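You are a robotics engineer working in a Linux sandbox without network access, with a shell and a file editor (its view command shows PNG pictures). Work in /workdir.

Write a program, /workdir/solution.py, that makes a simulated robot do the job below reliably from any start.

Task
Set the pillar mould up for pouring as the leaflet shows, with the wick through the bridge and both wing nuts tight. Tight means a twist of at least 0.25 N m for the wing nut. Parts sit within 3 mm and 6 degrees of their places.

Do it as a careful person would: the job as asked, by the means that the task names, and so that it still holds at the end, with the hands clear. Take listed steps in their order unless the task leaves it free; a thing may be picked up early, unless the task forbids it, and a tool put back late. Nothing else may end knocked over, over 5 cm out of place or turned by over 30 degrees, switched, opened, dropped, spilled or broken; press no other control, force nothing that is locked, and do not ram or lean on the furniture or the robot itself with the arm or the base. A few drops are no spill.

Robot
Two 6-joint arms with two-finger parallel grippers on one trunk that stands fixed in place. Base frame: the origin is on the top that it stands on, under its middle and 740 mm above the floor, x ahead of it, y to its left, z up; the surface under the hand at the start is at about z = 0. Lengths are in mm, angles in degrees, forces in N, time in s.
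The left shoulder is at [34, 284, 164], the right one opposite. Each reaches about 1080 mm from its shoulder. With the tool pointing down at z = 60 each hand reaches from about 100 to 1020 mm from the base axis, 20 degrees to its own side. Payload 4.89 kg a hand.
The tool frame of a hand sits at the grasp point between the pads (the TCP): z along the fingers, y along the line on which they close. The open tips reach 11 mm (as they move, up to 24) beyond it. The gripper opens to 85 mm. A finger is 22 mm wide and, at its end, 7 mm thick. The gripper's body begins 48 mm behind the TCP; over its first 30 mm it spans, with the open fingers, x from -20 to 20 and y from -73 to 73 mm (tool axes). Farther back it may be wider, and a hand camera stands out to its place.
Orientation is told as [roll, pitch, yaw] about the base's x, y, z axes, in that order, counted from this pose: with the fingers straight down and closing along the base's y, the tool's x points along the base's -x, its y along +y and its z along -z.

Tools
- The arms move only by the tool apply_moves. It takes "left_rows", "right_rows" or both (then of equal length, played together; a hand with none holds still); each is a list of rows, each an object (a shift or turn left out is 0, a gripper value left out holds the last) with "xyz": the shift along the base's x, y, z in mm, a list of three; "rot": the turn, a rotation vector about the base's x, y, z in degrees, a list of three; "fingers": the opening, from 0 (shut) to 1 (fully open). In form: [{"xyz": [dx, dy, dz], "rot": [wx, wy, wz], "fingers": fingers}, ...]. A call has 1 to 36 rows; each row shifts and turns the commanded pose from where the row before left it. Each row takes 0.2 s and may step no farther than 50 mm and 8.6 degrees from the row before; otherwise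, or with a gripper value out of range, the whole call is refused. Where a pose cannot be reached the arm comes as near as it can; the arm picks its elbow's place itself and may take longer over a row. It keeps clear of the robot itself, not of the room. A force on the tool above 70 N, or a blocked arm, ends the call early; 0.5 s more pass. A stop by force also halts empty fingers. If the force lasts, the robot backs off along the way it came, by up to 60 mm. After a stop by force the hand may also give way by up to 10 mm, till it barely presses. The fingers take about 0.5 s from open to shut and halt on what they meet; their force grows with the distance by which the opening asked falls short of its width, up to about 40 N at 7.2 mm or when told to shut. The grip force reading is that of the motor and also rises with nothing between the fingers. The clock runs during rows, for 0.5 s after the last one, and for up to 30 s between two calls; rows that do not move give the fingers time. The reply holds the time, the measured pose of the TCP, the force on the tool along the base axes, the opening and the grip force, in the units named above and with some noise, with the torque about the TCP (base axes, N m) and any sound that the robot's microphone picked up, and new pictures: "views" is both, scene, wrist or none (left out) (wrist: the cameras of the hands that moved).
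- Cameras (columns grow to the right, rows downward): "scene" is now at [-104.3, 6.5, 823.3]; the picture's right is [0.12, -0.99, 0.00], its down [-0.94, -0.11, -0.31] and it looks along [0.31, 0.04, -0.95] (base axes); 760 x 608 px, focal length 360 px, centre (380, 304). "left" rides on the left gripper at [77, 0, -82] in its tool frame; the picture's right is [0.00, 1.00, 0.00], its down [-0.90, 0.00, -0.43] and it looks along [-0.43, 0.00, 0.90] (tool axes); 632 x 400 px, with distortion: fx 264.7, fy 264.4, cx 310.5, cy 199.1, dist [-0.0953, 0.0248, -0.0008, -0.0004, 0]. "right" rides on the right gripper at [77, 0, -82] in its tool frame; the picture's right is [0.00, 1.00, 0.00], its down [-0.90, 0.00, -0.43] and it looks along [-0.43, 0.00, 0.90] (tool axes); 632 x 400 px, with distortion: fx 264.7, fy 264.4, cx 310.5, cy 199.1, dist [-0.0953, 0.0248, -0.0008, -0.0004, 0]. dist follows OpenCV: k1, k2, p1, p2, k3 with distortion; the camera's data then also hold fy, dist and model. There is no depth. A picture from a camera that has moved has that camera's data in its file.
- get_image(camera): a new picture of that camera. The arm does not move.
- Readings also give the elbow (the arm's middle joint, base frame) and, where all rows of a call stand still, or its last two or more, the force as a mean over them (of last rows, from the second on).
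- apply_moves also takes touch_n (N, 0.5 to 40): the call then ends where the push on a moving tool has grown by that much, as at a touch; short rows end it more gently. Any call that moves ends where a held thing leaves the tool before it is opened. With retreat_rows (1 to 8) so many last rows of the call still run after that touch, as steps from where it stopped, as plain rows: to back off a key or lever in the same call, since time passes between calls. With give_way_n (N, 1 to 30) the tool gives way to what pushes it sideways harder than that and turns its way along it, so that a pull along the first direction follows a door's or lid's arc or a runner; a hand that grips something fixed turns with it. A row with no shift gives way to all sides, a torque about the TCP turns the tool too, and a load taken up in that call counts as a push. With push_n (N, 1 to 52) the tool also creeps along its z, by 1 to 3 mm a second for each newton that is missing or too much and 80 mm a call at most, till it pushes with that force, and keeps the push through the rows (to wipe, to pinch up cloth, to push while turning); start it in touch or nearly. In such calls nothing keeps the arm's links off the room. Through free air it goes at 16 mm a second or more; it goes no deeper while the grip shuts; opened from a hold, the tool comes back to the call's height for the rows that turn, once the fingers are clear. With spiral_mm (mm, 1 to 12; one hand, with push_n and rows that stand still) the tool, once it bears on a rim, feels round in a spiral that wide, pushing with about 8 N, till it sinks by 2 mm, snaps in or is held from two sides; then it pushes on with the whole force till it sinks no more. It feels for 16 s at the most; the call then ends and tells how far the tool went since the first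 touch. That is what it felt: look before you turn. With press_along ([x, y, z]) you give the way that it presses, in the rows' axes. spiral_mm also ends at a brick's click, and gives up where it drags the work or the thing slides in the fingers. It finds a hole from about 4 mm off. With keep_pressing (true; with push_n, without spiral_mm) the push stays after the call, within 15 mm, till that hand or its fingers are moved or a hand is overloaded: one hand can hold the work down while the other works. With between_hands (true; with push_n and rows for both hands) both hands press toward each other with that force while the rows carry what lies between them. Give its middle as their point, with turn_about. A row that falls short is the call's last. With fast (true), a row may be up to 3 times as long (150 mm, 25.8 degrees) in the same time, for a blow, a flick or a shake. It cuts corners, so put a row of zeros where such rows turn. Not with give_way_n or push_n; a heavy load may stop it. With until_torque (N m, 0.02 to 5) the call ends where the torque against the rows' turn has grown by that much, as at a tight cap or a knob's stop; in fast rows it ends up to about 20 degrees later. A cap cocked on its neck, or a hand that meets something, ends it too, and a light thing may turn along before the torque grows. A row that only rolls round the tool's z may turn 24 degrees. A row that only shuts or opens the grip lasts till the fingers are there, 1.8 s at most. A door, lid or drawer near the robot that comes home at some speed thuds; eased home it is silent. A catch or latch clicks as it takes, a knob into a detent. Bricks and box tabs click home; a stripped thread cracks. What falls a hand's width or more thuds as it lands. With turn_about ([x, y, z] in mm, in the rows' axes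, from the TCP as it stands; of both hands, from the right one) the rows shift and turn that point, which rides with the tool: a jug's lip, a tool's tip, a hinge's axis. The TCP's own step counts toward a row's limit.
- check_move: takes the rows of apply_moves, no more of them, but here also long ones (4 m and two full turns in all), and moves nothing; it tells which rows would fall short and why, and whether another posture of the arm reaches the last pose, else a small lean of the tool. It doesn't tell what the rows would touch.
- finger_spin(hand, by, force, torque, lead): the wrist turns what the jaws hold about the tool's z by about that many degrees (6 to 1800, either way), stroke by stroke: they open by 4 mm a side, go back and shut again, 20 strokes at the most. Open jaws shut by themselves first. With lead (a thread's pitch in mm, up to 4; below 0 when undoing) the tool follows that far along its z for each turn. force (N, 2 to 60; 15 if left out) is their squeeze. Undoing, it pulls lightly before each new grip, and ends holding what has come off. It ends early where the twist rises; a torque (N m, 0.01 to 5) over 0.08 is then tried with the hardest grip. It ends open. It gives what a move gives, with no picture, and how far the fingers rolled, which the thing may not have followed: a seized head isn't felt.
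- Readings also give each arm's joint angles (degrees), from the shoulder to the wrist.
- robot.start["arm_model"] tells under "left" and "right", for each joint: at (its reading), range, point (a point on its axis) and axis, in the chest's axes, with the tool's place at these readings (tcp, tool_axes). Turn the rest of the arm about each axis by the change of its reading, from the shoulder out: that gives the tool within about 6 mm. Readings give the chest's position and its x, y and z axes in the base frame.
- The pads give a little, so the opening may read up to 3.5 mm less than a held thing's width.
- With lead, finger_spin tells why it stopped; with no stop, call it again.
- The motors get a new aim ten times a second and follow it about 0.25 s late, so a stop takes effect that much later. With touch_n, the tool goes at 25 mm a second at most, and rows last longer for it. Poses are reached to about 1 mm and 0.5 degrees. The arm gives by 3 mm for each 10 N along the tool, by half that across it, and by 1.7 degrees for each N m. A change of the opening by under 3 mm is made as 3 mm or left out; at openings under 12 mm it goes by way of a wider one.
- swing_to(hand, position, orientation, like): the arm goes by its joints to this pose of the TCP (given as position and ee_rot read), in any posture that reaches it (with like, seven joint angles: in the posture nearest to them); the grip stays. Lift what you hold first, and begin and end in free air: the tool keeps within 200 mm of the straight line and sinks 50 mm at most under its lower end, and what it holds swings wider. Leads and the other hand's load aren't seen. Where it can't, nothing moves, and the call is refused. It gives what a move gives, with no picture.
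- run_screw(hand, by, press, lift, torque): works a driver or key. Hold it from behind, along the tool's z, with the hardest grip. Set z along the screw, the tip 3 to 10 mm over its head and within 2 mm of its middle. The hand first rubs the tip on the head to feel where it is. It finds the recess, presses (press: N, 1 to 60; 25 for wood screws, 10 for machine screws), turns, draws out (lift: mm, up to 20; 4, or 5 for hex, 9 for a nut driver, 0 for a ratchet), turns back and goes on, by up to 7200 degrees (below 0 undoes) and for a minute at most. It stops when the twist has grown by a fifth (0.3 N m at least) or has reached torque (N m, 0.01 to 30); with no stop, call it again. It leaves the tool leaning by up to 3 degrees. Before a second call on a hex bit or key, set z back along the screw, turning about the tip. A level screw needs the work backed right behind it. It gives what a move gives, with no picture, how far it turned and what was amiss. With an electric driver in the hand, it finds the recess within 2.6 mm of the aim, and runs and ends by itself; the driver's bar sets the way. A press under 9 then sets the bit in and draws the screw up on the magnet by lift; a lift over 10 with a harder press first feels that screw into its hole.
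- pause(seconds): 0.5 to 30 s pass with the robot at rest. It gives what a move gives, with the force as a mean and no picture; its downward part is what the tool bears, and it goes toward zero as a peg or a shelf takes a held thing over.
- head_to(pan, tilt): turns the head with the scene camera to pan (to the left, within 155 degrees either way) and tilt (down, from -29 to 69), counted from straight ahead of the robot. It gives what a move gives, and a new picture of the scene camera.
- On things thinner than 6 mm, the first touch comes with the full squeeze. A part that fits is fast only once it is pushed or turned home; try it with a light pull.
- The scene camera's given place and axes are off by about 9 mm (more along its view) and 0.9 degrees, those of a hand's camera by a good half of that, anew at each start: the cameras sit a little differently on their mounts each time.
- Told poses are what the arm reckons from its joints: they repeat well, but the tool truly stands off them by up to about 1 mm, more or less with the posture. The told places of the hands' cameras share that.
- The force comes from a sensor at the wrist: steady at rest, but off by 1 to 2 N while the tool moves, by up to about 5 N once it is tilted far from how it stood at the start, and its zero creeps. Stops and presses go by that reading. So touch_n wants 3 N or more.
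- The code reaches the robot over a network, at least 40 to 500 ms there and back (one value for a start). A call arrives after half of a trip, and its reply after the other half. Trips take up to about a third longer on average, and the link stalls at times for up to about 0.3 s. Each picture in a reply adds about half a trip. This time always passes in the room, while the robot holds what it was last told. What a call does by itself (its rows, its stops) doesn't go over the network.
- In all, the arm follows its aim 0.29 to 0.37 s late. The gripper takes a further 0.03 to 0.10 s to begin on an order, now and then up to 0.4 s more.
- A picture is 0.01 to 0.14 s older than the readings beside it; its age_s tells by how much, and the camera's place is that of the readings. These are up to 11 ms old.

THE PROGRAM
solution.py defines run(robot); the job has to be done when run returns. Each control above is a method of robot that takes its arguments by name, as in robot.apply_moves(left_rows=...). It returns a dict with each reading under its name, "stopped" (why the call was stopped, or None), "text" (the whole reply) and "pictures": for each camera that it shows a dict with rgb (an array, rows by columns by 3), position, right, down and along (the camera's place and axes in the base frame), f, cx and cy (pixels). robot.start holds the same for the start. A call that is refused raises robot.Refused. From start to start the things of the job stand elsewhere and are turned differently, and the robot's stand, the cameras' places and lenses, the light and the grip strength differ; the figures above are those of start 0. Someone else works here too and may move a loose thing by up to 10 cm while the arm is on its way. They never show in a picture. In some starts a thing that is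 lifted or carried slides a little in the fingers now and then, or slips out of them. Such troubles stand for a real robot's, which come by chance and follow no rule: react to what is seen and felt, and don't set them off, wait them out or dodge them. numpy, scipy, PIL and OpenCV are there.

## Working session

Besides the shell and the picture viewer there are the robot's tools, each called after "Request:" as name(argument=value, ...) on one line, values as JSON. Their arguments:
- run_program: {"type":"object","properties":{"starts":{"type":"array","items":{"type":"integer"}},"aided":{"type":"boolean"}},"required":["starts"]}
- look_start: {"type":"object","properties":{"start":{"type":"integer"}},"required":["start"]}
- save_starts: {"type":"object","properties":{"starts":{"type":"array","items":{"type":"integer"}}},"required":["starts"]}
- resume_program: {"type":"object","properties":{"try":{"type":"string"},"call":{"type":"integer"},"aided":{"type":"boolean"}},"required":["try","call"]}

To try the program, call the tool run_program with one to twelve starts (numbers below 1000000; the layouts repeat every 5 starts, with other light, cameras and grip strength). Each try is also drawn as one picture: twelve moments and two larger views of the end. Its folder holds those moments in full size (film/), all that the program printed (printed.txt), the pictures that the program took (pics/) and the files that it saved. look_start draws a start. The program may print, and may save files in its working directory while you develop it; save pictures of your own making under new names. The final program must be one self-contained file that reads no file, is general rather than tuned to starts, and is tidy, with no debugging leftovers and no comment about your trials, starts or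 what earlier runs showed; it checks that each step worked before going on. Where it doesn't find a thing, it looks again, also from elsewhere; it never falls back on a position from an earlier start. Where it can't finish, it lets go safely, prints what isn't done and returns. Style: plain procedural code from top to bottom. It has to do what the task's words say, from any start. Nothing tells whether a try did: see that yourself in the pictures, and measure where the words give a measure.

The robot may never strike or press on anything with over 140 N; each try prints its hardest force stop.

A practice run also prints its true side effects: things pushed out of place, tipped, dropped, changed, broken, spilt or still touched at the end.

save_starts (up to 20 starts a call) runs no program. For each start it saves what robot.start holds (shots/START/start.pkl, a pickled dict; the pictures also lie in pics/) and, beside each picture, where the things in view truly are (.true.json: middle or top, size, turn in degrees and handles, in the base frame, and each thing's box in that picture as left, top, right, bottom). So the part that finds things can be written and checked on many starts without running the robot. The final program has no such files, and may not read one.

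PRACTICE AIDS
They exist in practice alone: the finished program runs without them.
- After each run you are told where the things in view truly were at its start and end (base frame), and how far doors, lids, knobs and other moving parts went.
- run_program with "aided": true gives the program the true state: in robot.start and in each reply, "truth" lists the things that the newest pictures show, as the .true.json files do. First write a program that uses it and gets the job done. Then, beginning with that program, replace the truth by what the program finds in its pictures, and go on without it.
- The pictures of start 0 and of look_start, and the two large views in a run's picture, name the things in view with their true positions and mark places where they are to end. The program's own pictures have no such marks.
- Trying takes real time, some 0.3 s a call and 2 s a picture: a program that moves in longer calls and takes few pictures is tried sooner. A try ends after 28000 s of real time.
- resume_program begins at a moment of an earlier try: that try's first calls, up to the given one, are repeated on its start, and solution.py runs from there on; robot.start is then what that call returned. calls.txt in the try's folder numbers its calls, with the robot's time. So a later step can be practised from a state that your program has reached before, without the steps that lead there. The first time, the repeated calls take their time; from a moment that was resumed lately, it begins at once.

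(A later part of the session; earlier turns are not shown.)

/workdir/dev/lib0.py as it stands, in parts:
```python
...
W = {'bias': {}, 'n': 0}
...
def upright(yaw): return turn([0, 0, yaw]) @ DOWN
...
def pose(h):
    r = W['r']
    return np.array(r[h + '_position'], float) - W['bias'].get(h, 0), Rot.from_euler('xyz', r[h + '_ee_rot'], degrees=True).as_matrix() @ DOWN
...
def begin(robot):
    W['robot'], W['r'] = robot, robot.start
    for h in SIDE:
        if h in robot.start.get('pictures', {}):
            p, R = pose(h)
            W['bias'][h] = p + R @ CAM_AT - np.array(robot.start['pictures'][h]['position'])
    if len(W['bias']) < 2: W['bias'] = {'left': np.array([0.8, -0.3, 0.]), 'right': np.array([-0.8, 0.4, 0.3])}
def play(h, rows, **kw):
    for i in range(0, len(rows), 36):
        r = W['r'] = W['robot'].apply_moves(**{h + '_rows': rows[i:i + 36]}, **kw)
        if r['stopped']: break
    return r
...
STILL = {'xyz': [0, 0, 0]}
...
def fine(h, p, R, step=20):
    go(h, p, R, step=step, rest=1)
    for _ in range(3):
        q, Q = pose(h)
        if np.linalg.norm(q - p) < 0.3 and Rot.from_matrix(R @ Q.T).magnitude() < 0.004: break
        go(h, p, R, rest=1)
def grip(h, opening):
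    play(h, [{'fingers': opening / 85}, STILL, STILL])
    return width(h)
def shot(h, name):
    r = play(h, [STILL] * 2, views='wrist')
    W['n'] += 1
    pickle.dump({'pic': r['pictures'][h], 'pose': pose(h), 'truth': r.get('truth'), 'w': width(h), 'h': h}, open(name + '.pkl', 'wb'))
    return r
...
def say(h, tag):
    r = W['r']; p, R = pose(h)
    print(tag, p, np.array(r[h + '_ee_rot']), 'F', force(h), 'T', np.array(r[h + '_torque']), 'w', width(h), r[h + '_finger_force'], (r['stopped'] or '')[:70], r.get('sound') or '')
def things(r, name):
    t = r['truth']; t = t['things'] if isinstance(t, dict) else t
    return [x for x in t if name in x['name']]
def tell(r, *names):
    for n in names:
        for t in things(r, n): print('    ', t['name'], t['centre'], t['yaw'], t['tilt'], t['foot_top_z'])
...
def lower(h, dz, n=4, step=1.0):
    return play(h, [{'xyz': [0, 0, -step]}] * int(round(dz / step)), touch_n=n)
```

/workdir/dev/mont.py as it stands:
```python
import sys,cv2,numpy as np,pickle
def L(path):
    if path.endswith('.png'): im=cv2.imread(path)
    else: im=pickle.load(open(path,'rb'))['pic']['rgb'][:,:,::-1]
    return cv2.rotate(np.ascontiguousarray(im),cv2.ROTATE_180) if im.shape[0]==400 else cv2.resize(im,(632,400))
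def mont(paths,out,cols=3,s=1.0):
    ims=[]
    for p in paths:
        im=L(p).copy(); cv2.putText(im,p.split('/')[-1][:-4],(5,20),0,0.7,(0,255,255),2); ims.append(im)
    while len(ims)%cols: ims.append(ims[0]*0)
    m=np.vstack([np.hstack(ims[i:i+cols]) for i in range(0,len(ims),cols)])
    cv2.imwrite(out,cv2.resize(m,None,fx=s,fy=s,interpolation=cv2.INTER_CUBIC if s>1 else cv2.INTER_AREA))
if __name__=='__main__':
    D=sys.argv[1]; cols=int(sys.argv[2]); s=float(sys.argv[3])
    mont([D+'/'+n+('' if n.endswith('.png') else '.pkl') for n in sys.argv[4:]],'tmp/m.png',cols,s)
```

Request:
resume_program(try="013_start0", call=293, aided=true)

```text
start 0: the program ran to its end; ended at 513 s after 40 calls; force stops 0; side effects: mould nut is still touched; picture: runs/014_start0/film.png
truly, at the start (base frame, mm): mould stand middle [188.0, 30.0, 71.0], turned -85.0 degrees; pink mould seal middle [113.0, 287.0, 23.0], turned -86.0 degrees; long wick middle [119.0, 203.0, 66.0], turned -86.0 degrees; mould shell middle [208.0, 300.0, 57.0], turned -86.0 degrees; mould shell middle [215.0, 212.0, 57.0], turned -86.0 degrees; orange clamp band middle [103.0, -167.0, 20.0], turned -83.0 degrees; blue pouring collar middle [113.0, -259.0, 23.0], turned -83.0 degrees; wick bridge middle [193.0, -203.0, 24.0], turned -83.0 degrees; wing nut middle [32.0, -182.0, 22.0], turned -83.0 degrees; wing nut middle [41.0, -261.0, 22.0], turned -83.0 degrees; pillar mould leaflet middle [441.0, 61.0, 133.0], turned -101.0 degrees
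truly, at the end (base frame, mm): mould stand middle [188.0, 30.0, 71.0], turned -85.0 degrees; pink mould seal middle [188.0, 29.0, 25.0], turned -134.0 degrees; long wick middle [188.0, 29.0, 85.0], turned -122.0 degrees; mould shell middle [175.0, 28.0, 62.0], turned 94.0 degrees; mould shell middle [202.0, 31.0, 62.0], turned -86.0 degrees; orange clamp band middle [189.0, 30.0, 69.0], turned -72.0 degrees; blue pouring collar middle [188.0, 30.0, 110.0], turned -73.0 degrees; wick bridge middle [188.0, 30.0, 125.0], turned -85.0 degrees; wing nut middle [193.0, -26.0, 147.0], turned 90.0 degrees; wing nut middle [41.0, -261.0, 22.0], turned -83.0 degrees; collar board middle [116.0, -212.0, 11.0], turned -83.0 degrees; pillar mould leaflet middle [441.0, 61.0, 133.0], turned -101.0 degrees; shell board middle [167.0, 253.0, 7.0], turned -86.0 degrees
w 18.1 39.9  
dn [187.1  29.6 162.1] [  0.1  -0.4 -84.7] F [-0.1 -2.8  1.2] T [-0.26 -0.04  0.1 ] w 18.1 39.4  
dn [187.1  29.7 161.4] [  0.1  -0.4 -84.7] F [-0.1 -2.9  1.3] T [-0.23 -0.03  0.1 ] w 18.1 40.3  
dn [187.1  29.7 160.9] [  0.1  -0.4 -84.7] F [-0.1 -3.   1. ] T [-0.21 -0.02  0.1 ] w 18.1 39.6  
down [187.   29.5 147. ] [  0.   -0.4 -84.7] F [-0.2 -0.4  1.3] T [-0.01 -0.06  0.06] w 18.1 39.4 stopped in row 18 (left hand): the force on the tool changed by as muc 
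     wick bridge [188.0, 31.0, 125.0] -85.0 0 [121.0, 129.0]
     long wick [188.0, 30.0, 84.0] -121.0 0 [31.0, 138.0]
     mould stand [188.0, 30.0, 71.0] -85.0 0 [0.0, 142.0]
     wick bridge [188.0, 31.0, 125.0] -85.0 0 [121.0, 129.0]
     mould stand [188.0, 30.0, 71.0] -85.0 0 [0.0, 142.0]
     long wick [188.0, 30.0, 85.0] -121.0 0 [31.0, 138.0]
every row is in reach
grip [  32.  -182.4   37.4] [ -0.1  -0.1 -83.3] F [0.1 0.9 0.1] T [-0.12  0.    0.  ] w 16.0 39.8  
up [  32.  -182.2   71.1] [ -0.1  -0.1 -82.8] F [ 0.1  0.4 -0.8] T [-0.07  0.01 -0.01] w 16.0 39.4  
     wing nut [33.0, -182.0, 56.0] -83.0 0 [45.0, 66.0]
     wing nut [41.0, -261.0, 22.0] -83.0 0 [12.0, 33.0]
over [192.  -25.  173.2] [-0.1  0.  90. ] F [-0.5  0.6 -0.4] T [-0.09 -0.08  0.  ] w 16.0 39.7  
     wing nut [193.0, -26.0, 158.0] 90.0 0 [148.0, 169.0]
     wing nut [41.0, -261.0, 22.0] -83.0 0 [12.0, 33.0]
down [192.2 -24.5 162.2] [-0.1 -0.1 90. ] F [-0.3  1.6  0.6] T [-0.15 -0.03  0.  ] w 16.0 40.6 stopped in row 12 (left hand): the force on the tool changed by as muc 
     wing nut [193.0, -26.0, 147.0] 90.0 0 [136.0, 157.0]
     wing nut [41.0, -261.0, 22.0] -83.0 0 [12.0, 33.0]
t: 512.8
left_position: [193.0, -24.8, 162.2]
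left_ee_rot: [0.0, -0.1, 90.0]
left_wrist_force: [-0.3, 5.0, 1.1]
left_mean force: [-0.45, 3.98, 1.1]
left_torque: [-0.13, 0.04, 0.0]
left_gripper_width: 16.0
left_finger_force: 39.7
left_joint angles: [56.6, -0.1, 0.0, 118.2, 118.0, 90.1, 146.6]
left_elbow: [54.0, 416.9, 589.1]
right_position: [-74.8, -298.8, 520.2]
right_ee_rot: [-0.4, 0.2, 89.8]
right_wrist_force: [0.3, -0.2, 0.2]
right_mean force: [0.27, 0.07, 0.13]
right_torque: [0.04, 0.03, 0.01]
right_gripper_width: 85.3
right_finger_force: 0.1
right_joint angles: [91.0, -38.4, 0.0, 85.8, 47.1, 90.4, 1.2]
right_elbow: [58.0, -684.0, 497.1]
left joints allow a turn about the tool's z of: [320.0, -20.0]
chest position: [-0.1, -0.1, 164.0]
chest axes: [[1.0, 0.0, 0.0], [0.0, 1.0, 0.0], [0.0, 0.0, 1.0]]
head pan, tilt: [6.6, 71.7]
```

```bash
cd /workdir; grep -v "board\|^right" runs/014_start0/printed.txt | cut -c1-200 | head -70; tail -2 runs/014_start0/calls.txt; python dev/mont.py runs/014_start0 3 1 bridge7 bridge9 nut0 nut1 nut2 nut3 nut4 nut5 nut6
```

```text
dn [187.2  30.  165.9] [  0.1  -0.3 -84.8] F [-0.7 -1.7  1.4] T [-0.13 -0.01  0.04] w 18.1 39.8  
dn [187.2  29.7 165.6] [  0.1  -0.3 -84.8] F [-0.3 -1.   2.7] T [-0.12 -0.02  0.04] w 18.1 39.8  
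dn [187.1  29.6 165.5] [  0.1  -0.3 -84.8] F [-0.5 -3.1  5.5] T [-0.13 -0.01  0.07] w 18.1 39.8  
dn [187.1  29.5 165.3] [  0.1  -0.3 -84.7] F [-0.3 -4.2  2. ] T [-0.13  0.02  0.08] w 18.1 39.6  
dn [187.   29.8 163. ] [  0.1  -0.4 -84.7] F [ 0.3 -3.   1.2] T [-0.26 -0.02  0.1 ] w 18.1 39.9  
dn [187.1  29.6 162.1] [  0.1  -0.4 -84.7] F [-0.1 -2.8  1.2] T [-0.26 -0.04  0.1 ] w 18.1 39.4  
dn [187.1  29.7 161.4] [  0.1  -0.4 -84.7] F [-0.1 -2.9  1.3] T [-0.23 -0.03  0.1 ] w 18.1 40.3  
dn [187.1  29.7 160.9] [  0.1  -0.4 -84.7] F [-0.1 -3.   1. ] T [-0.21 -0.02  0.1 ] w 18.1 39.6  
down [187.   29.5 147. ] [  0.   -0.4 -84.7] F [-0.2 -0.4  1.3] T [-0.01 -0.06  0.06] w 18.1 39.4 stopped in row 18 (left hand): the force on the tool changed by as muc 
     wick bridge [188.0, 31.0, 125.0] -85.0 0 [121.0, 129.0]
     long wick [188.0, 30.0, 84.0] -121.0 0 [31.0, 138.0]
     mould stand [188.0, 30.0, 71.0] -85.0 0 [0.0, 142.0]
     wick bridge [188.0, 31.0, 125.0] -85.0 0 [121.0, 129.0]
     mould stand [188.0, 30.0, 71.0] -85.0 0 [0.0, 142.0]
     long wick [188.0, 30.0, 85.0] -121.0 0 [31.0, 138.0]
every row is in reach
grip [  32.  -182.4   37.4] [ -0.1  -0.1 -83.3] F [0.1 0.9 0.1] T [-0.12  0.    0.  ] w 16.0 39.8  
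up [  32.  -182.2   71.1] [ -0.1  -0.1 -82.8] F [ 0.1  0.4 -0.8] T [-0.07  0.01 -0.01] w 16.0 39.4  
     wing nut [33.0, -182.0, 56.0] -83.0 0 [45.0, 66.0]
     wing nut [41.0, -261.0, 22.0] -83.0 0 [12.0, 33.0]
over [192.  -25.  173.2] [-0.1  0.  90. ] F [-0.5  0.6 -0.4] T [-0.09 -0.08  0.  ] w 16.0 39.7  
     wing nut [193.0, -26.0, 158.0] 90.0 0 [148.0, 169.0]
     wing nut [41.0, -261.0, 22.0] -83.0 0 [12.0, 33.0]
down [192.2 -24.5 162.2] [-0.1 -0.1 90. ] F [-0.3  1.6  0.6] T [-0.15 -0.03  0.  ] w 16.0 40.6 stopped in row 12 (left hand): the force on the tool changed by as muc 
     wing nut [193.0, -26.0, 147.0] 90.0 0 [136.0, 157.0]
     wing nut [41.0, -261.0, 22.0] -83.0 0 [12.0, 33.0]
t: 512.8
left_position: [193.0, -24.8, 162.2]
left_ee_rot: [0.0, -0.1, 90.0]
left_wrist_force: [-0.3, 5.0, 1.1]
left_mean force: [-0.45, 3.98, 1.1]
left_torque: [-0.13, 0.04, 0.0]
left_gripper_width: 16.0
left_finger_force: 39.7
left_joint angles: [56.6, -0.1, 0.0, 118.2, 118.0, 90.1, 146.6]
left_elbow: [54.0, 416.9, 589.1]
left joints allow a turn about the tool's z of: [320.0, -20.0]
chest position: [-0.1, -0.1, 164.0]
chest axes: [[1.0, 0.0, 0.0], [0.0, 1.0, 0.0], [0.0, 0.0, 1.0]]
head pan, tilt: [6.6, 71.7]
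332 511.7 s apply_moves
333 512.8 s apply_moves
```

View /workdir/tmp/m.png

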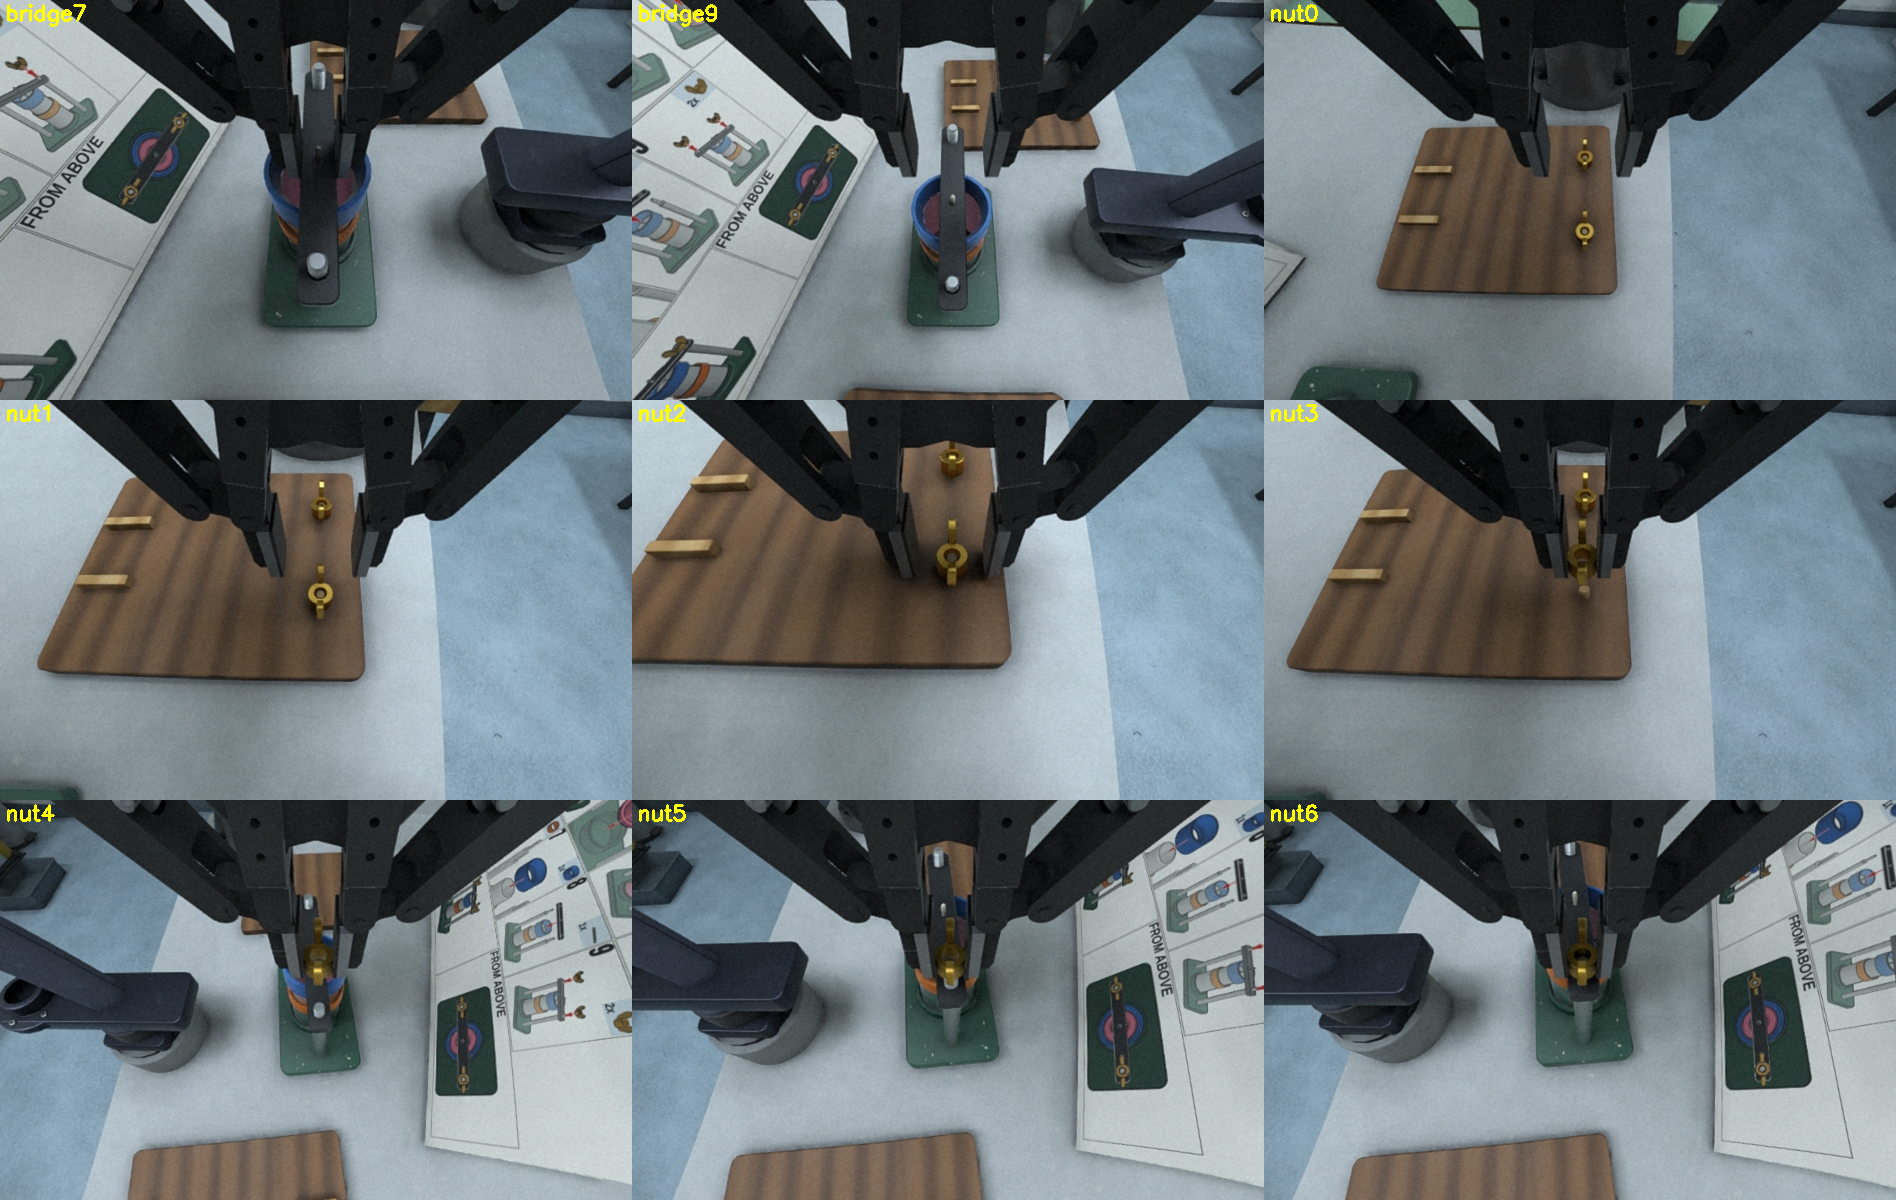

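```bash
cd /workdir; cat > dev/a5.py <<'EOF'

def run(robot):
    begin(robot)
    h = 'left'
    p0 = pose(h)[0]
    play(h, [{'xyz': [0, -0.5, -1.2]}, STILL]); say(h, 'press')
    for k in range(16):
        r = play(h, [{'xyz': [0, 0, -0.625 / 9], 'rot': [0, 0, -20]}] * 9, until_torque=0.15); say(h, f'turn{k}')
        if r['stopped']: print(r['stopped']); break
        r = shot(h, f't{k}'); print('   ', [(t['centre'], t['yaw'], t['tilt']) for t in things(r, 'nut') + things(r, 'stand')])
        play(h, [{'fingers': 46 / 85}] + [{'rot': [0, 0, 22.5]}] * 8 + [{'fingers': 0}]); say(h, '   regrip')
    r = shot(h, 'tz'); tell(r, 'nut', 'stand'); print(r['text'])
EOF
cat dev/lib0.py dev/a5.py > solution.py
```

```text
(no output)
```

Request:
resume_program(try="014_start0", call=333, aided=true)

```text
start 0: the program ran to its end; ended at 603 s after 36 calls; force stops 0; side effects: mould nut is still touched; picture: runs/015_start0/film.png
truly, at the start (base frame, mm): mould stand middle [188.0, 30.0, 71.0], turned -85.0 degrees; pink mould seal middle [113.0, 287.0, 23.0], turned -86.0 degrees; long wick middle [119.0, 203.0, 66.0], turned -86.0 degrees; mould shell middle [208.0, 300.0, 57.0], turned -86.0 degrees; mould shell middle [215.0, 212.0, 57.0], turned -86.0 degrees; orange clamp band middle [103.0, -167.0, 20.0], turned -83.0 degrees; blue pouring collar middle [113.0, -259.0, 23.0], turned -83.0 degrees; wick bridge middle [193.0, -203.0, 24.0], turned -83.0 degrees; wing nut middle [32.0, -182.0, 22.0], turned -83.0 degrees; wing nut middle [41.0, -261.0, 22.0], turned -83.0 degrees; pillar mould leaflet middle [441.0, 61.0, 133.0], turned -101.0 degrees
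truly, at the end (base frame, mm): mould stand middle [187.0, 30.0, 71.0], turned -85.0 degrees; pink mould seal middle [188.0, 29.0, 25.0], turned -134.0 degrees; long wick middle [188.0, 29.0, 85.0], turned -122.0 degrees; mould shell middle [174.0, 28.0, 62.0], turned 94.0 degrees; mould shell middle [202.0, 30.0, 62.0], turned -86.0 degrees; orange clamp band middle [188.0, 29.0, 69.0], turned -72.0 degrees; blue pouring collar middle [188.0, 29.0, 110.0], turned -73.0 degrees; wick bridge middle [188.0, 30.0, 125.0], turned -85.0 degrees; wing nut middle [192.0, -26.0, 140.0], turned -90.0 degrees; wing nut middle [41.0, -261.0, 22.0], turned -83.0 degrees; collar board middle [116.0, -212.0, 11.0], turned -83.0 degrees; pillar mould leaflet middle [441.0, 61.0, 133.0], turned -101.0 degrees; shell board middle [167.0, 253.0, 7.0], turned -86.0 degrees
 -0.1 -90.2] F [-1.1  1.2  2.9] T [-0.08 -0.1   0.04] w 16.0 39.7  
    [([193.0, -26.0, 142.0], 89.0, 0), ([41.0, -261.0, 22.0], -83.0, 0), ([188.0, 30.0, 71.0], -85.0, 0)]
   regrip [192.1 -25.6 153.5] [ 0.1 -0.2 90. ] F [-0.5  1.2  0.2] T [-0.2  -0.12  0.01] w 16.0 39.8  
turn8 [192.2 -25.9 153. ] [  0.1  -0.2 -90.1] F [-1.   1.2  0.1] T [-0.13 -0.11  0.03] w 16.0 39.7  
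    [([193.0, -26.0, 141.0], -91.0, 0), ([41.0, -261.0, 22.0], -83.0, 0), ([188.0, 30.0, 71.0], -85.0, 0)]
   regrip [192.2 -25.9 152.9] [ 0.  -0.1 90. ] F [-1.4  1.3  0.5] T [-0.2  -0.09  0.  ] w 16.0 39.8  
turn9 [192.2 -25.7 152.9] [  0.    0.  -90.2] F [-0.6  1.4  2.6] T [-0.15 -0.05  0.05] w 16.0 39.3  
    [([193.0, -26.0, 141.0], 90.0, 0), ([41.0, -261.0, 22.0], -83.0, 0), ([188.0, 30.0, 71.0], -85.0, 0)]
   regrip [192.1 -26.  152.9] [ 0.1  0.  90. ] F [-0.6  1.   2.4] T [-0.1  -0.06  0.02] w 16.0 39.6  
turn10 [192.1 -25.9 152.9] [  0.    0.  -90.1] F [-1.4  1.8  6.3] T [-0.12 -0.08  0.04] w 16.0 40.0  
    [([193.0, -26.0, 140.0], -89.0, 0), ([41.0, -261.0, 22.0], -83.0, 0), ([188.0, 30.0, 71.0], -85.0, 0)]
   regrip [191.8 -26.6 152.5] [ 0.   0.1 90.1] F [-3.   0.4  4. ] T [-0.14 -0.15  0.04] w 16.0 39.7  
turn11 [191.7 -26.1 153. ] [ 0.1  0.1 87. ] F [-0.8  0.2  0.9] T [-0.04 -0.03 -0.04] w 16.0 39.2 stopped in row 2 (left hand): the torque grew by the amount asked; the 
stopped in row 2 (left hand): the torque grew by the amount asked; the commanded pose is now the measured one
     wing nut [192.0, -26.0, 140.0] -90.0 0 [130.0, 150.0]
     wing nut [41.0, -261.0, 22.0] -83.0 0 [12.0, 33.0]
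     mould stand [187.0, 30.0, 71.0] -85.0 0 [0.0, 142.0]
t: 603.0
left_position: [192.5, -26.3, 153.0]
left_ee_rot: [0.2, 0.2, 87.1]
left_wrist_force: [-0.4, 0.1, 0.2]
left_mean force: [-0.25, 0.31, 0.59]
left_torque: [-0.08, -0.01, -0.03]
left_gripper_width: 16.0
left_finger_force: 39.3
left_joint angles: [56.6, 0.7, 0.0, 119.0, 119.6, 89.8, 143.8]
left_elbow: [57.1, 412.0, 589.0]
right_position: [-74.8, -298.8, 520.2]
right_ee_rot: [-0.4, 0.2, 89.8]
right_wrist_force: [0.5, 0.1, 0.1]
right_mean force: [0.37, 0.05, 0.15]
right_torque: [0.01, 0.06, 0.01]
right_gripper_width: 85.3
right_finger_force: 0.2
right_joint angles: [91.0, -38.4, 0.0, 85.8, 47.1, 90.4, 1.2]
right_elbow: [58.0, -684.0, 497.1]
left joints allow a turn about the tool's z of: [320.0, -30.0]
chest position: [-0.1, -0.1, 164.0]
chest axes: [[1.0, 0.0, 0.0], [0.0, 1.0, 0.0], [0.0, 0.0, 1.0]]
head pan, tilt: [6.6, 71.7]
```

```bash
cd /workdir; grep -v "board\|^right\|^chest" runs/015_start0/printed.txt | cut -c1-220 | head -70; tail -2 runs/015_start0/calls.txt
```

```text
press [192.2 -24.7 162.1] [ 0.  -0.2 90. ] F [-1.   5.7  3.9] T [-0.12  0.    0.  ] w 16.0 39.8  
turn0 [192.2 -26.8 161.5] [  0.   -0.4 -90. ] F [-1.2 -2.6  1.7] T [-0.23 -0.07  0.04] w 16.0 40.4  
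    [([193.0, -26.0, 146.0], -90.0, 0), ([41.0, -261.0, 22.0], -83.0, 0), ([188.0, 30.0, 71.0], -85.0, 0)]
   regrip [192.1 -25.9 160.1] [ 0.1 -0.2 90. ] F [0.1 0.2 1.1] T [-0.06 -0.03 -0.01] w 16.0 39.4  
turn1 [192.3 -25.4 159.6] [  0.   -0.2 -90.2] F [-0.3  0.9 -0.5] T [-0.11 -0.11  0.04] w 16.0 39.9  
    [([193.0, -26.0, 146.0], 90.0, 0), ([41.0, -261.0, 22.0], -83.0, 0), ([188.0, 30.0, 71.0], -85.0, 0)]
   regrip [192.4 -25.7 159.5] [ 0.1 -0.3 89.9] F [-0.4  1.   0.6] T [-0.17  0.02  0.  ] w 16.0 39.4  
turn2 [192.3 -25.5 159. ] [  0.1  -0.3 -90. ] F [-0.8  0.3  0.6] T [-0.04 -0.12  0.04] w 16.0 39.7  
    [([193.0, -26.0, 145.0], -90.0, 0), ([41.0, -261.0, 22.0], -83.0, 0), ([188.0, 30.0, 71.0], -85.0, 0)]
   regrip [192.3 -25.4 158.7] [-0.1 -0.1 89.7] F [-0.8  0.7  0.7] T [-0.13 -0.1   0.03] w 16.0 39.6  
turn3 [192.2 -25.7 157.9] [ -0.1  -0.1 -90. ] F [-0.5  1.   0.9] T [-0.15 -0.07  0.04] w 16.0 39.3  
    [([193.0, -26.0, 144.0], 90.0, 0), ([41.0, -261.0, 22.0], -83.0, 0), ([188.0, 30.0, 71.0], -85.0, 0)]
   regrip [192.1 -25.7 157.7] [ 0.  -0.2 90. ] F [-1.1  0.8  0.6] T [-0.12 -0.07  0.01] w 16.0 39.5  
turn4 [192.3 -25.5 157.1] [  0.   -0.2 -90.3] F [-0.7  1.4  2.5] T [-0.09 -0.09  0.03] w 16.0 39.7  
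    [([193.0, -26.0, 144.0], -90.0, 0), ([41.0, -261.0, 22.0], -83.0, 0), ([188.0, 30.0, 71.0], -85.0, 0)]
   regrip [192.3 -25.5 156.7] [ 0.1 -0.3 89.7] F [-0.3  0.4  0.3] T [-0.1  -0.11  0.02] w 16.0 39.7  
turn5 [192.3 -25.8 156. ] [  0.1  -0.3 -90.2] F [-1.   1.   0.3] T [-0.14 -0.1   0.03] w 16.0 40.3  
    [([193.0, -26.0, 143.0], 90.0, 0), ([41.0, -261.0, 22.0], -83.0, 0), ([188.0, 30.0, 71.0], -85.0, 0)]
   regrip [192.3 -25.7 155.8] [-0.1  0.  90. ] F [-0.7  0.3  0.6] T [-0.04 -0.05  0.  ] w 16.0 39.9  
turn6 [192.2 -25.8 155.2] [ -0.1   0.  -90. ] F [-0.5  0.6  0.8] T [-0.14 -0.08  0.03] w 16.0 39.8  
    [([193.0, -26.0, 143.0], -90.0, 0), ([41.0, -261.0, 22.0], -83.0, 0), ([188.0, 30.0, 71.0], -85.0, 0)]
   regrip [192.2 -25.8 155. ] [ 0.  -0.1 90. ] F [-0.2  0.8  0.3] T [-0.12 -0.01  0.01] w 16.0 40.0  
turn7 [192.2 -25.7 154.4] [  0.   -0.1 -90.2] F [-1.1  1.2  2.9] T [-0.08 -0.1   0.04] w 16.0 39.7  
    [([193.0, -26.0, 142.0], 89.0, 0), ([41.0, -261.0, 22.0], -83.0, 0), ([188.0, 30.0, 71.0], -85.0, 0)]
   regrip [192.1 -25.6 153.5] [ 0.1 -0.2 90. ] F [-0.5  1.2  0.2] T [-0.2  -0.12  0.01] w 16.0 39.8  
turn8 [192.2 -25.9 153. ] [  0.1  -0.2 -90.1] F [-1.   1.2  0.1] T [-0.13 -0.11  0.03] w 16.0 39.7  
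    [([193.0, -26.0, 141.0], -91.0, 0), ([41.0, -261.0, 22.0], -83.0, 0), ([188.0, 30.0, 71.0], -85.0, 0)]
   regrip [192.2 -25.9 152.9] [ 0.  -0.1 90. ] F [-1.4  1.3  0.5] T [-0.2  -0.09  0.  ] w 16.0 39.8  
turn9 [192.2 -25.7 152.9] [  0.    0.  -90.2] F [-0.6  1.4  2.6] T [-0.15 -0.05  0.05] w 16.0 39.3  
    [([193.0, -26.0, 141.0], 90.0, 0), ([41.0, -261.0, 22.0], -83.0, 0), ([188.0, 30.0, 71.0], -85.0, 0)]
   regrip [192.1 -26.  152.9] [ 0.1  0.  90. ] F [-0.6  1.   2.4] T [-0.1  -0.06  0.02] w 16.0 39.6  
turn10 [192.1 -25.9 152.9] [  0.    0.  -90.1] F [-1.4  1.8  6.3] T [-0.12 -0.08  0.04] w 16.0 40.0  
    [([193.0, -26.0, 140.0], -89.0, 0), ([41.0, -261.0, 22.0], -83.0, 0), ([188.0, 30.0, 71.0], -85.0, 0)]
   regrip [191.8 -26.6 152.5] [ 0.   0.1 90.1] F [-3.   0.4  4. ] T [-0.14 -0.15  0.04] w 16.0 39.7  
turn11 [191.7 -26.1 153. ] [ 0.1  0.1 87. ] F [-0.8  0.2  0.9] T [-0.04 -0.03 -0.04] w 16.0 39.2 stopped in row 2 (left hand): the torque grew by the amount asked; the 
stopped in row 2 (left hand): the torque grew by the amount asked; the commanded pose is now the measured one
     wing nut [192.0, -26.0, 140.0] -90.0 0 [130.0, 150.0]
     wing nut [41.0, -261.0, 22.0] -83.0 0 [12.0, 33.0]
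     mould stand [187.0, 30.0, 71.0] -85.0 0 [0.0, 142.0]
t: 603.0
left_position: [192.5, -26.3, 153.0]
left_ee_rot: [0.2, 0.2, 87.1]
left_wrist_force: [-0.4, 0.1, 0.2]
left_mean force: [-0.25, 0.31, 0.59]
left_torque: [-0.08, -0.01, -0.03]
left_gripper_width: 16.0
left_finger_force: 39.3
left_joint angles: [56.6, 0.7, 0.0, 119.0, 119.6, 89.8, 143.8]
left_elbow: [57.1, 412.0, 589.0]
left joints allow a turn about the tool's z of: [320.0, -30.0]
head pan, tilt: [6.6, 71.7]
368 601.8 s apply_moves
369 603.0 s apply_moves
```

```bash
cd /workdir; cat > dev/a6.py <<'EOF'

def run(robot):
    begin(robot)
    h = 'left'
    p0 = pose(h)[0]
    grip(h, 46); fine(h, [p0[0], p0[1], 156.5], upright(90)); grip(h, 0)
    for k in range(6):
        r = play(h, [{'xyz': [0, 0, -0.4 / 15], 'rot': [0, 0, -12]}] * 15, until_torque=0.12); say(h, f'turn{k}')
        if r['stopped']: print(r['stopped']); break
        play(h, [{'fingers': 46 / 85}] + [{'rot': [0, 0, 22.5]}] * 8 + [{'fingers': 0}]); say(h, '   regrip')
    for k in range(22):
        r = play(h, [{'rot': [0, 0, -1.5]}] * 2 + [STILL] * 2); say(h, f'tight{k}')
        r = shot(h, 'tz'); print('   ', [(t['centre'], t['yaw'], t['tilt']) for t in things(r, 'nut')[:1] + things(r, 'stand')], r['left_torque'])
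        if r['left_torque'][2] > 0.55: break
EOF
cat dev/lib0.py dev/a6.py > solution.py
```

```text
(no output)
```

Request:
resume_program(try="015_start0", call=361, aided=true)

```text
start 0: the program ran to its end; ended at 680 s after 57 calls; force stops 0; side effects: mould nut is still touched; picture: runs/016_start0/film.png
truly, at the start (base frame, mm): mould stand middle [188.0, 30.0, 71.0], turned -85.0 degrees; pink mould seal middle [113.0, 287.0, 23.0], turned -86.0 degrees; long wick middle [119.0, 203.0, 66.0], turned -86.0 degrees; mould shell middle [208.0, 300.0, 57.0], turned -86.0 degrees; mould shell middle [215.0, 212.0, 57.0], turned -86.0 degrees; orange clamp band middle [103.0, -167.0, 20.0], turned -83.0 degrees; blue pouring collar middle [113.0, -259.0, 23.0], turned -83.0 degrees; wick bridge middle [193.0, -203.0, 24.0], turned -83.0 degrees; wing nut middle [32.0, -182.0, 22.0], turned -83.0 degrees; wing nut middle [41.0, -261.0, 22.0], turned -83.0 degrees; pillar mould leaflet middle [441.0, 61.0, 133.0], turned -101.0 degrees
truly, at the end (base frame, mm): mould stand middle [192.0, 31.0, 71.0], turned -89.0 degrees; pink mould seal middle [192.0, 31.0, 25.0], turned -138.0 degrees; long wick middle [192.0, 31.0, 85.0], turned -126.0 degrees; mould shell middle [178.0, 31.0, 62.0], turned 90.0 degrees; mould shell middle [206.0, 31.0, 62.0], turned -90.0 degrees; orange clamp band middle [193.0, 31.0, 69.0], turned -76.0 degrees; blue pouring collar middle [192.0, 31.0, 110.0], turned -77.0 degrees; wick bridge middle [192.0, 32.0, 125.0], turned -89.0 degrees; wing nut middle [192.0, -25.0, 139.0], turned 47.0 degrees; wing nut middle [41.0, -261.0, 22.0], turned -83.0 degrees; collar board middle [116.0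, -212.0, 11.0], turned -83.0 degrees; pillar mould leaflet middle [441.0, 61.0, 133.0], turned -101.0 degrees; shell board middle [167.0, 253.0, 7.0], turned -86.0 degrees
06]
tight9 [192.2 -25.8 157.7] [-0.1  0.3 56.9] F [-0.8  1.2 -0.2] T [-0.17 -0.1   0.1 ] w 14.8 39.7  
    [([193.0, -26.0, 139.0], 80.0, 0), ([188.0, 30.0, 71.0], -85.0, 0)] [-0.17, -0.06, 0.08]
tight10 [192.3 -25.8 157.7] [ 0.   0.3 53.8] F [-0.4  0.5  0. ] T [-0.07 -0.06  0.12] w 14.8 39.9  
    [([193.0, -26.0, 139.0], 77.0, 0), ([188.0, 30.0, 71.0], -85.0, 0)] [-0.06, -0.09, 0.08]
tight11 [192.3 -25.8 157.6] [ 0.   0.3 50.9] F [-0.3  0.8 -0.3] T [-0.14 -0.06  0.15] w 14.8 40.2  
    [([193.0, -26.0, 139.0], 75.0, 0), ([188.0, 30.0, 71.0], -85.0, 0)] [-0.2, 0.0, 0.1]
tight12 [192.3 -25.8 157.6] [ 0.   0.3 47.8] F [-0.8  0.2 -0.2] T [-0.13 -0.07  0.24] w 14.8 40.1  
    [([193.0, -26.0, 139.0], 72.0, 0), ([188.0, 30.0, 71.0], -85.0, 0)] [-0.2, -0.03, 0.14]
tight13 [192.3 -25.7 157.6] [ 0.   0.3 45.1] F [-0.6  0.2 -0.6] T [-0.14 -0.2   0.18] w 14.8 39.9  
    [([193.0, -26.0, 139.0], 69.0, 0), ([188.0, 30.0, 71.0], -85.0, 0)] [-0.2, -0.07, 0.15]
tight14 [192.3 -25.8 157.6] [ 0.   0.3 42.1] F [-0.4  2.3  1.1] T [-0.27 -0.03  0.35] w 14.8 39.9  
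    [([193.0, -26.0, 139.0], 67.0, 0), ([188.0, 30.0, 71.0], -85.0, 0)] [-0.28, 0.01, 0.19]
tight15 [192.3 -25.8 157.6] [ 0.   0.3 39.2] F [-0.9  0.9 -0.5] T [-0.09 -0.22  0.28] w 14.8 39.6  
    [([193.0, -26.0, 139.0], 64.0, 0), ([188.0, 30.0, 71.0], -85.0, 0)] [-0.11, -0.27, 0.15]
tight16 [192.3 -25.8 157.6] [ 0.   0.3 36.4] F [-0.7  1.4  0. ] T [-0.14 -0.16  0.4 ] w 14.8 39.4  
    [([193.0, -26.0, 139.0], 61.0, 0), ([188.0, 30.0, 71.0], -85.0, 0)] [-0.16, 0.02, 0.25]
tight17 [192.3 -25.8 157.6] [ 0.   0.2 33.3] F [-1.3  1.9  0.7] T [-0.38 -0.02  0.47] w 15.3 39.3  
    [([193.0, -26.0, 139.0], 59.0, 0), ([188.0, 30.0, 71.0], -85.0, 0)] [-0.07, 0.04, 0.31]
tight18 [192.1 -25.7 157.6] [ 0.   0.3 30.4] F [-2.3  3.5  2.8] T [-0.33  0.03  0.52] w 15.3 39.7  
    [([193.0, -26.0, 139.0], 56.0, 0), ([188.0, 30.0, 71.0], -85.0, 0)] [-0.36, -0.19, 0.33]
tight19 [191.5 -25.7 157.3] [ 0.1  0.4 27.6] F [-2.8 -1.5  0. ] T [-0.04 -0.27  0.43] w 15.3 40.0  
    [([192.0, -26.0, 139.0], 54.0, 0), ([187.0, 30.0, 71.0], -85.0, 0)] [-0.31, -0.13, 0.33]
tight20 [191.3 -25.2 157.3] [ 0.2  0.3 24.1] F [-4.5  5.9  2.7] T [-0.1   0.19  0.47] w 15.3 39.9  
    [([192.0, -25.0, 139.0], 50.0, 0), ([189.0, 31.0, 71.0], -87.0, 0)] [0.2, -0.01, 0.28]
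tight21 [191.6 -24.2 157.5] [ 0.4  0.4 21. ] F [-4.1  4.5  0.1] T [ 0.1  -0.04  0.27] w 15.3 39.5  
    [([192.0, -25.0, 139.0], 47.0, 0), ([192.0, 31.0, 71.0], -89.0, 0)] [0.25, -0.09, 0.27]
```

```bash
cd /workdir; grep -v "board\|^right\|^chest" runs/016_start0/printed.txt | cut -c1-220 | head -34; tail -2 runs/016_start0/calls.txt
```

```text
turn0 [192.  -25.8 156.5] [ -0.1   0.5 -90.3] F [-1.   4.6  0.1] T [-0.11 -0.06  0.02] w 16.0 40.3  
   regrip [192.1 -26.1 156.7] [ 0.2  0.4 90. ] F [-2.1 -0.3 -0.5] T [-0.04 -0.08 -0.01] w 16.0 39.2  
turn1 [192.4 -25.4 156.2] [  0.    0.4 -90.3] F [-0.9  3.1 -0.5] T [ 0.1  -0.07  0.04] w 16.0 40.3  
   regrip [192.3 -25.7 156.8] [ 0.1  0.2 89.7] F [ 0.   1.2 -0.2] T [-0.16 -0.05 -0.04] w 16.0 39.8  
turn2 [191.9 -25.7 156.5] [  0.1   0.2 -90.1] F [-0.3  0.2 -0.3] T [-0.09 -0.08  0.02] w 16.0 39.8  
   regrip [192.3 -25.9 157.8] [-0.1  0.3 90. ] F [-0.6  0.9  2.6] T [-0.05 -0.06 -0.02] w 16.0 39.7  
turn3 [192.3 -25.9 157.7] [ 0.   0.3 86.4] F [-0.6  0.4  0.7] T [-0.09 -0.16 -0.11] w 16.0 40.2 stopped in row 2 (left hand): the torque grew by the amount asked; the 
stopped in row 2 (left hand): the torque grew by the amount asked; the commanded pose is now the measured one
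tight0 [192.3 -25.9 157.7] [ 0.   0.3 83.9] F [0.2 0.6 0.3] T [-0.15 -0.1   0.04] w 16.0 39.9  
    [([193.0, -26.0, 139.0], 85.0, 0), ([188.0, 30.0, 71.0], -85.0, 0)] [-0.17, 0.02, 0.05]
tight1 [192.3 -25.9 157.7] [ 0.   0.3 80.8] F [-0.5  1.2  0.4] T [-0.19 -0.08  0.12] w 16.0 40.1  
    [([193.0, -26.0, 139.0], 82.0, 0), ([188.0, 30.0, 71.0], -85.0, 0)] [-0.18, -0.06, 0.06]
tight2 [192.3 -25.9 157.7] [ 0.   0.3 77.7] F [-0.4  0.9  0.5] T [-0.14 -0.07  0.1 ] w 16.0 39.4  
    [([193.0, -26.0, 139.0], 81.0, 0), ([188.0, 30.0, 71.0], -85.0, 0)] [-0.11, -0.09, 0.07]
tight3 [192.3 -25.9 157.7] [ 0.   0.3 74.7] F [-0.5  0.6 -0.3] T [-0.1  -0.08  0.08] w 16.0 39.9  
    [([193.0, -26.0, 139.0], 81.0, 0), ([188.0, 30.0, 71.0], -85.0, 0)] [-0.1, -0.11, 0.06]
tight4 [192.3 -25.9 157.7] [ 0.   0.3 71.8] F [-0.8  0.4 -0.1] T [-0.06 -0.14  0.09] w 15.5 39.5  
    [([193.0, -26.0, 139.0], 81.0, 0), ([188.0, 30.0, 71.0], -85.0, 0)] [-0.07, -0.15, 0.07]
tight5 [192.3 -25.9 157.7] [ 0.   0.3 68.8] F [-0.4  1.   0.1] T [-0.16 -0.09  0.03] w 15.5 40.2  
    [([193.0, -26.0, 139.0], 81.0, 0), ([188.0, 30.0, 71.0], -85.0, 0)] [-0.13, -0.09, 0.02]
tight6 [192.3 -25.8 157.7] [ 0.   0.3 65.7] F [-0.6  1.3  0.4] T [-0.19 -0.1  -0.01] w 15.3 39.4  
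    [([193.0, -26.0, 139.0], 81.0, 0), ([188.0, 30.0, 71.0], -85.0, 0)] [-0.21, -0.13, -0.02]
tight7 [192.2 -25.8 157.7] [ 0.   0.3 62.5] F [-0.7  0.7  0.5] T [-0.09 -0.12 -0.02] w 15.3 39.4  
    [([193.0, -26.0, 139.0], 81.0, 0), ([188.0, 30.0, 71.0], -85.0, 0)] [-0.09, -0.08, -0.03]
tight8 [192.2 -25.8 157.7] [ 0.   0.3 59.6] F [-0.7  0.9  0. ] T [-0.14 -0.12  0.09] w 14.8 39.0  
    [([193.0, -26.0, 139.0], 81.0, 0), ([188.0, 30.0, 71.0], -85.0, 0)] [-0.18, -0.1, 0.06]
tight9 [192.2 -25.8 157.7] [-0.1  0.3 56.9] F [-0.8  1.2 -0.2] T [-0.17 -0.1   0.1 ] w 14.8 39.7  
    [([193.0, -26.0, 139.0], 80.0, 0), ([188.0, 30.0, 71.0], -85.0, 0)] [-0.17, -0.06, 0.08]
tight10 [192.3 -25.8 157.7] [ 0.   0.3 53.8] F [-0.4  0.5  0. ] T [-0.07 -0.06  0.12] w 14.8 39.9  
    [([193.0, -26.0, 139.0], 77.0, 0), ([188.0, 30.0, 71.0], -85.0, 0)] [-0.06, -0.09, 0.08]
tight11 [192.3 -25.8 157.6] [ 0.   0.3 50.9] F [-0.3  0.8 -0.3] T [-0.14 -0.06  0.15] w 14.8 40.2  
    [([193.0, -26.0, 139.0], 75.0, 0), ([188.0, 30.0, 71.0], -85.0, 0)] [-0.2, 0.0, 0.1]
tight12 [192.3 -25.8 157.6] [ 0.   0.3 47.8] F [-0.8  0.2 -0.2] T [-0.13 -0.07  0.24] w 14.8 40.1  
    [([193.0, -26.0, 139.0], 72.0, 0), ([188.0, 30.0, 71.0], -85.0, 0)] [-0.2, -0.03, 0.14]
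417 678.3 s apply_moves
418 679.5 s apply_moves
```

```bash
cd /workdir; sed -n 360,376p runs/016_start0/calls.txt; cat > dev/a7.py <<'EOF'

def run(robot):
    begin(robot)
    h = 'left'
    p0 = pose(h)[0]
    grip(h, 46); fine(h, [p0[0], p0[1], 166], upright(88)); grip(h, 11); say(h, 'fork')
    lower(h, 6); say(h, 'touch'); shot(h, 'fork')
    play(h, [{'xyz': [0, 0, -1]}] * 4 + [STILL]); say(h, 'press')
    def st():
        r = shot(h, 'tz'); print('   ', [(t['centre'], t['yaw'], t['tilt']) for t in things(r, 'nut')[:1] + things(r, 'stand')], r['left_torque'], r['left_mean force'])
    for T in (0.15, 0.2, 0.25, 0.3, 0.35, 0.4, 0.5, 0.6):
        r = play(h, [{'rot': [0, 0, -1.0]}] * 36, until_torque=T); say(h, f'T{T}'); st()
        play(h, [{'rot': [0, 0, 2]}] * 2 + [STILL]); print('      unloaded', W['r']['left_torque'])
    for T in (0.2, 0.3, 0.4, 0.5, 0.6):
        r = play(h, [{'rot': [0, 0, 1.5]}] * 36, until_torque=T); say(h, f'undo T{T}'); st()
        play(h, [{'rot': [0, 0, -2]}] * 2 + [STILL]); print('      unloaded', W['r']['left_torque'])
        if not r['stopped']: break
EOF
cat dev/lib0.py dev/a7.py > solution.py
```

```text
360 579.9 s apply_moves
361 583.6 s apply_moves
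362 585.1 s apply_moves
363 586.3 s apply_moves
364 587.5 s apply_moves
365 588.8 s apply_moves
366 590.0 s apply_moves
367 591.7 s apply_moves
368 595.5 s apply_moves
369 599.5 s apply_moves
370 603.3 s apply_moves
371 606.9 s apply_moves
372 611.9 s apply_moves
373 616.4 s apply_moves
374 617.4 s apply_moves
375 619.0 s apply_moves
376 620.1 s apply_moves
```

Request:
resume_program(try="016_start0", call=374, aided=true)

```text
start 0: the program ran to its end; ended at 709 s after 42 calls; force stops 0; side effects: mould stand is still touched; mould nut is still touched; picture: runs/017_start0/film.png
truly, at the start (base frame, mm): mould stand middle [188.0, 30.0, 71.0], turned -85.0 degrees; pink mould seal middle [113.0, 287.0, 23.0], turned -86.0 degrees; long wick middle [119.0, 203.0, 66.0], turned -86.0 degrees; mould shell middle [208.0, 300.0, 57.0], turned -86.0 degrees; mould shell middle [215.0, 212.0, 57.0], turned -86.0 degrees; orange clamp band middle [103.0, -167.0, 20.0], turned -83.0 degrees; blue pouring collar middle [113.0, -259.0, 23.0], turned -83.0 degrees; wick bridge middle [193.0, -203.0, 24.0], turned -83.0 degrees; wing nut middle [32.0, -182.0, 22.0], turned -83.0 degrees; wing nut middle [41.0, -261.0, 22.0], turned -83.0 degrees; pillar mould leaflet middle [441.0, 61.0, 133.0], turned -101.0 degrees
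truly, at the end (base frame, mm): mould stand middle [190.0, 29.0, 71.0], turned -83.0 degrees; pink mould seal middle [190.0, 29.0, 25.0], turned -132.0 degrees; mould shell middle [177.0, 27.0, 62.0], turned 96.0 degrees; mould shell middle [204.0, 30.0, 62.0], turned -84.0 degrees; orange clamp band middle [191.0, 29.0, 69.0], turned -70.0 degrees; blue pouring collar middle [191.0, 29.0, 110.0], turned -71.0 degrees; wick bridge middle [190.0, 29.0, 125.0], turned -83.0 degrees; wing nut middle [196.0, -27.0, 139.0], turned 117.0 degrees; wing nut middle [41.0, -261.0, 22.0], turned -83.0 degrees; collar board middle [116.0, -212.0, 11.0], turned -83.0 degrees; pillar mould leaflet middle [441.0, 61.0, 133.0], turned -101.0 degrees; shell board middle [167.0, 253.0, 7.0], turned -86.0 degrees
0.17, -0.06, 0.05]
T0.3 [191.7 -26.6 163.9] [ 0.2  0.2 50.1] F [-0.2  0.5 -0.5] T [-0.08 -0.02 -0.01] w 10.8 2.0 stopped in row 8 (left hand): the torque grew by the amount asked; the 
    [([193.0, -26.0, 139.0], 59.0, 0), ([188.0, 30.0, 71.0], -85.0, 0)] [-0.11, -0.02, -0.01] [-0.28, 0.69, -0.59]
      unloaded [-0.07, -0.04, -0.02]
T0.35 [191.7 -26.6 163.8] [ 0.2  0.2 38.2] F [-1.   1.3 -0.5] T [-0.19 -0.1   0.37] w 12.0 16.5 stopped in row 19 (left hand): the torque grew by the amount asked; th 
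    [([193.0, -26.0, 139.0], 48.0, 0), ([188.0, 30.0, 71.0], -85.0, 0)] [-0.2, -0.09, -0.01] [-0.77, 0.97, 0.12]
      unloaded [-0.14, -0.09, -0.03]
T0.4 [191.6 -26.6 163.8] [ 0.2  0.2 27.1] F [-0.3  0.8  0.2] T [-0.11 -0.04  0.37] w 12.7 17.3 stopped in row 18 (left hand): the torque grew by the amount asked; th 
    [([193.0, -26.0, 139.0], 48.0, 0), ([188.0, 30.0, 71.0], -85.0, 0)] [-0.01, -0.12, 0.4] [-0.46, 0.72, 0.48]
      unloaded [-0.14, -0.09, 0.0]
T0.5 [191.6 -26.4 163.9] [ 0.2  0.2 25.6] F [-0.8  1.  -0.2] T [-0.15 -0.08  0.4 ] w 12.7 19.1 stopped in row 9 (left hand): the torque grew by the amount asked; the 
    [([193.0, -26.0, 139.0], 47.0, 0), ([188.0, 30.0, 71.0], -85.0, 0)] [-0.09, -0.19, 0.41] [-0.97, 0.86, -0.06]
      unloaded [-0.24, -0.11, 0.0]
T0.6 [191.7 -26.3 163.8] [ 0.1  0.2 25.2] F [-1.2  0.8 -0.1] T [-0.12 -0.17  0.4 ] w 12.7 18.5 stopped in row 7 (left hand): the torque grew by the amount asked; the 
    [([193.0, -26.0, 139.0], 47.0, 0), ([188.0, 30.0, 71.0], -85.0, 0)] [-0.23, -0.08, 0.42] [-0.99, 0.84, 0.07]
      unloaded [-0.19, -0.12, -0.01]
undo T0.2 [191.6 -26.4 163.9] [ 0.2  0.2 68.5] F [-0.6  0.9 -0.3] T [-0.14 -0.12 -0.4 ] w 12.7 17.3 stopped in row 29 (left hand): the torque grew by the amount asked; th 
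    [([193.0, -26.0, 139.0], 47.0, 0), ([188.0, 30.0, 71.0], -85.0, 0)] [-0.11, -0.09, -0.4] [-0.52, 0.95, 0.14]
      unloaded [-0.15, -0.08, -0.02]
undo T0.3 [191.7 -26.5 163.9] [ 0.1  0.2 81. ] F [-0.5  1.2  0. ] T [-0.18 -0.1  -0.38] w 12.7 16.8 stopped in row 13 (left hand): the torque grew by the amount asked; th 
    [([193.0, -26.0, 139.0], 79.0, 0), ([188.0, 30.0, 71.0], -85.0, 0)] [-0.15, -0.09, -0.02] [-0.49, 0.9, 0.26]
      unloaded [-0.16, -0.1, -0.02]
undo T0.4 [198.4 -22.8 165.5] [  2.1   0.7 120.9] F [-5.8 -5.   2.2] T [-0.24  0.02 -0.03] w 12.0 4.2  
    [([196.0, -26.0, 140.0], 119.0, 1), ([189.0, 29.0, 71.0], -84.0, 1)] [-0.25, 0.04, -0.01] [-5.74, -4.85, 2.19]
      unloaded [-0.16, -0.04, 0.04]
```

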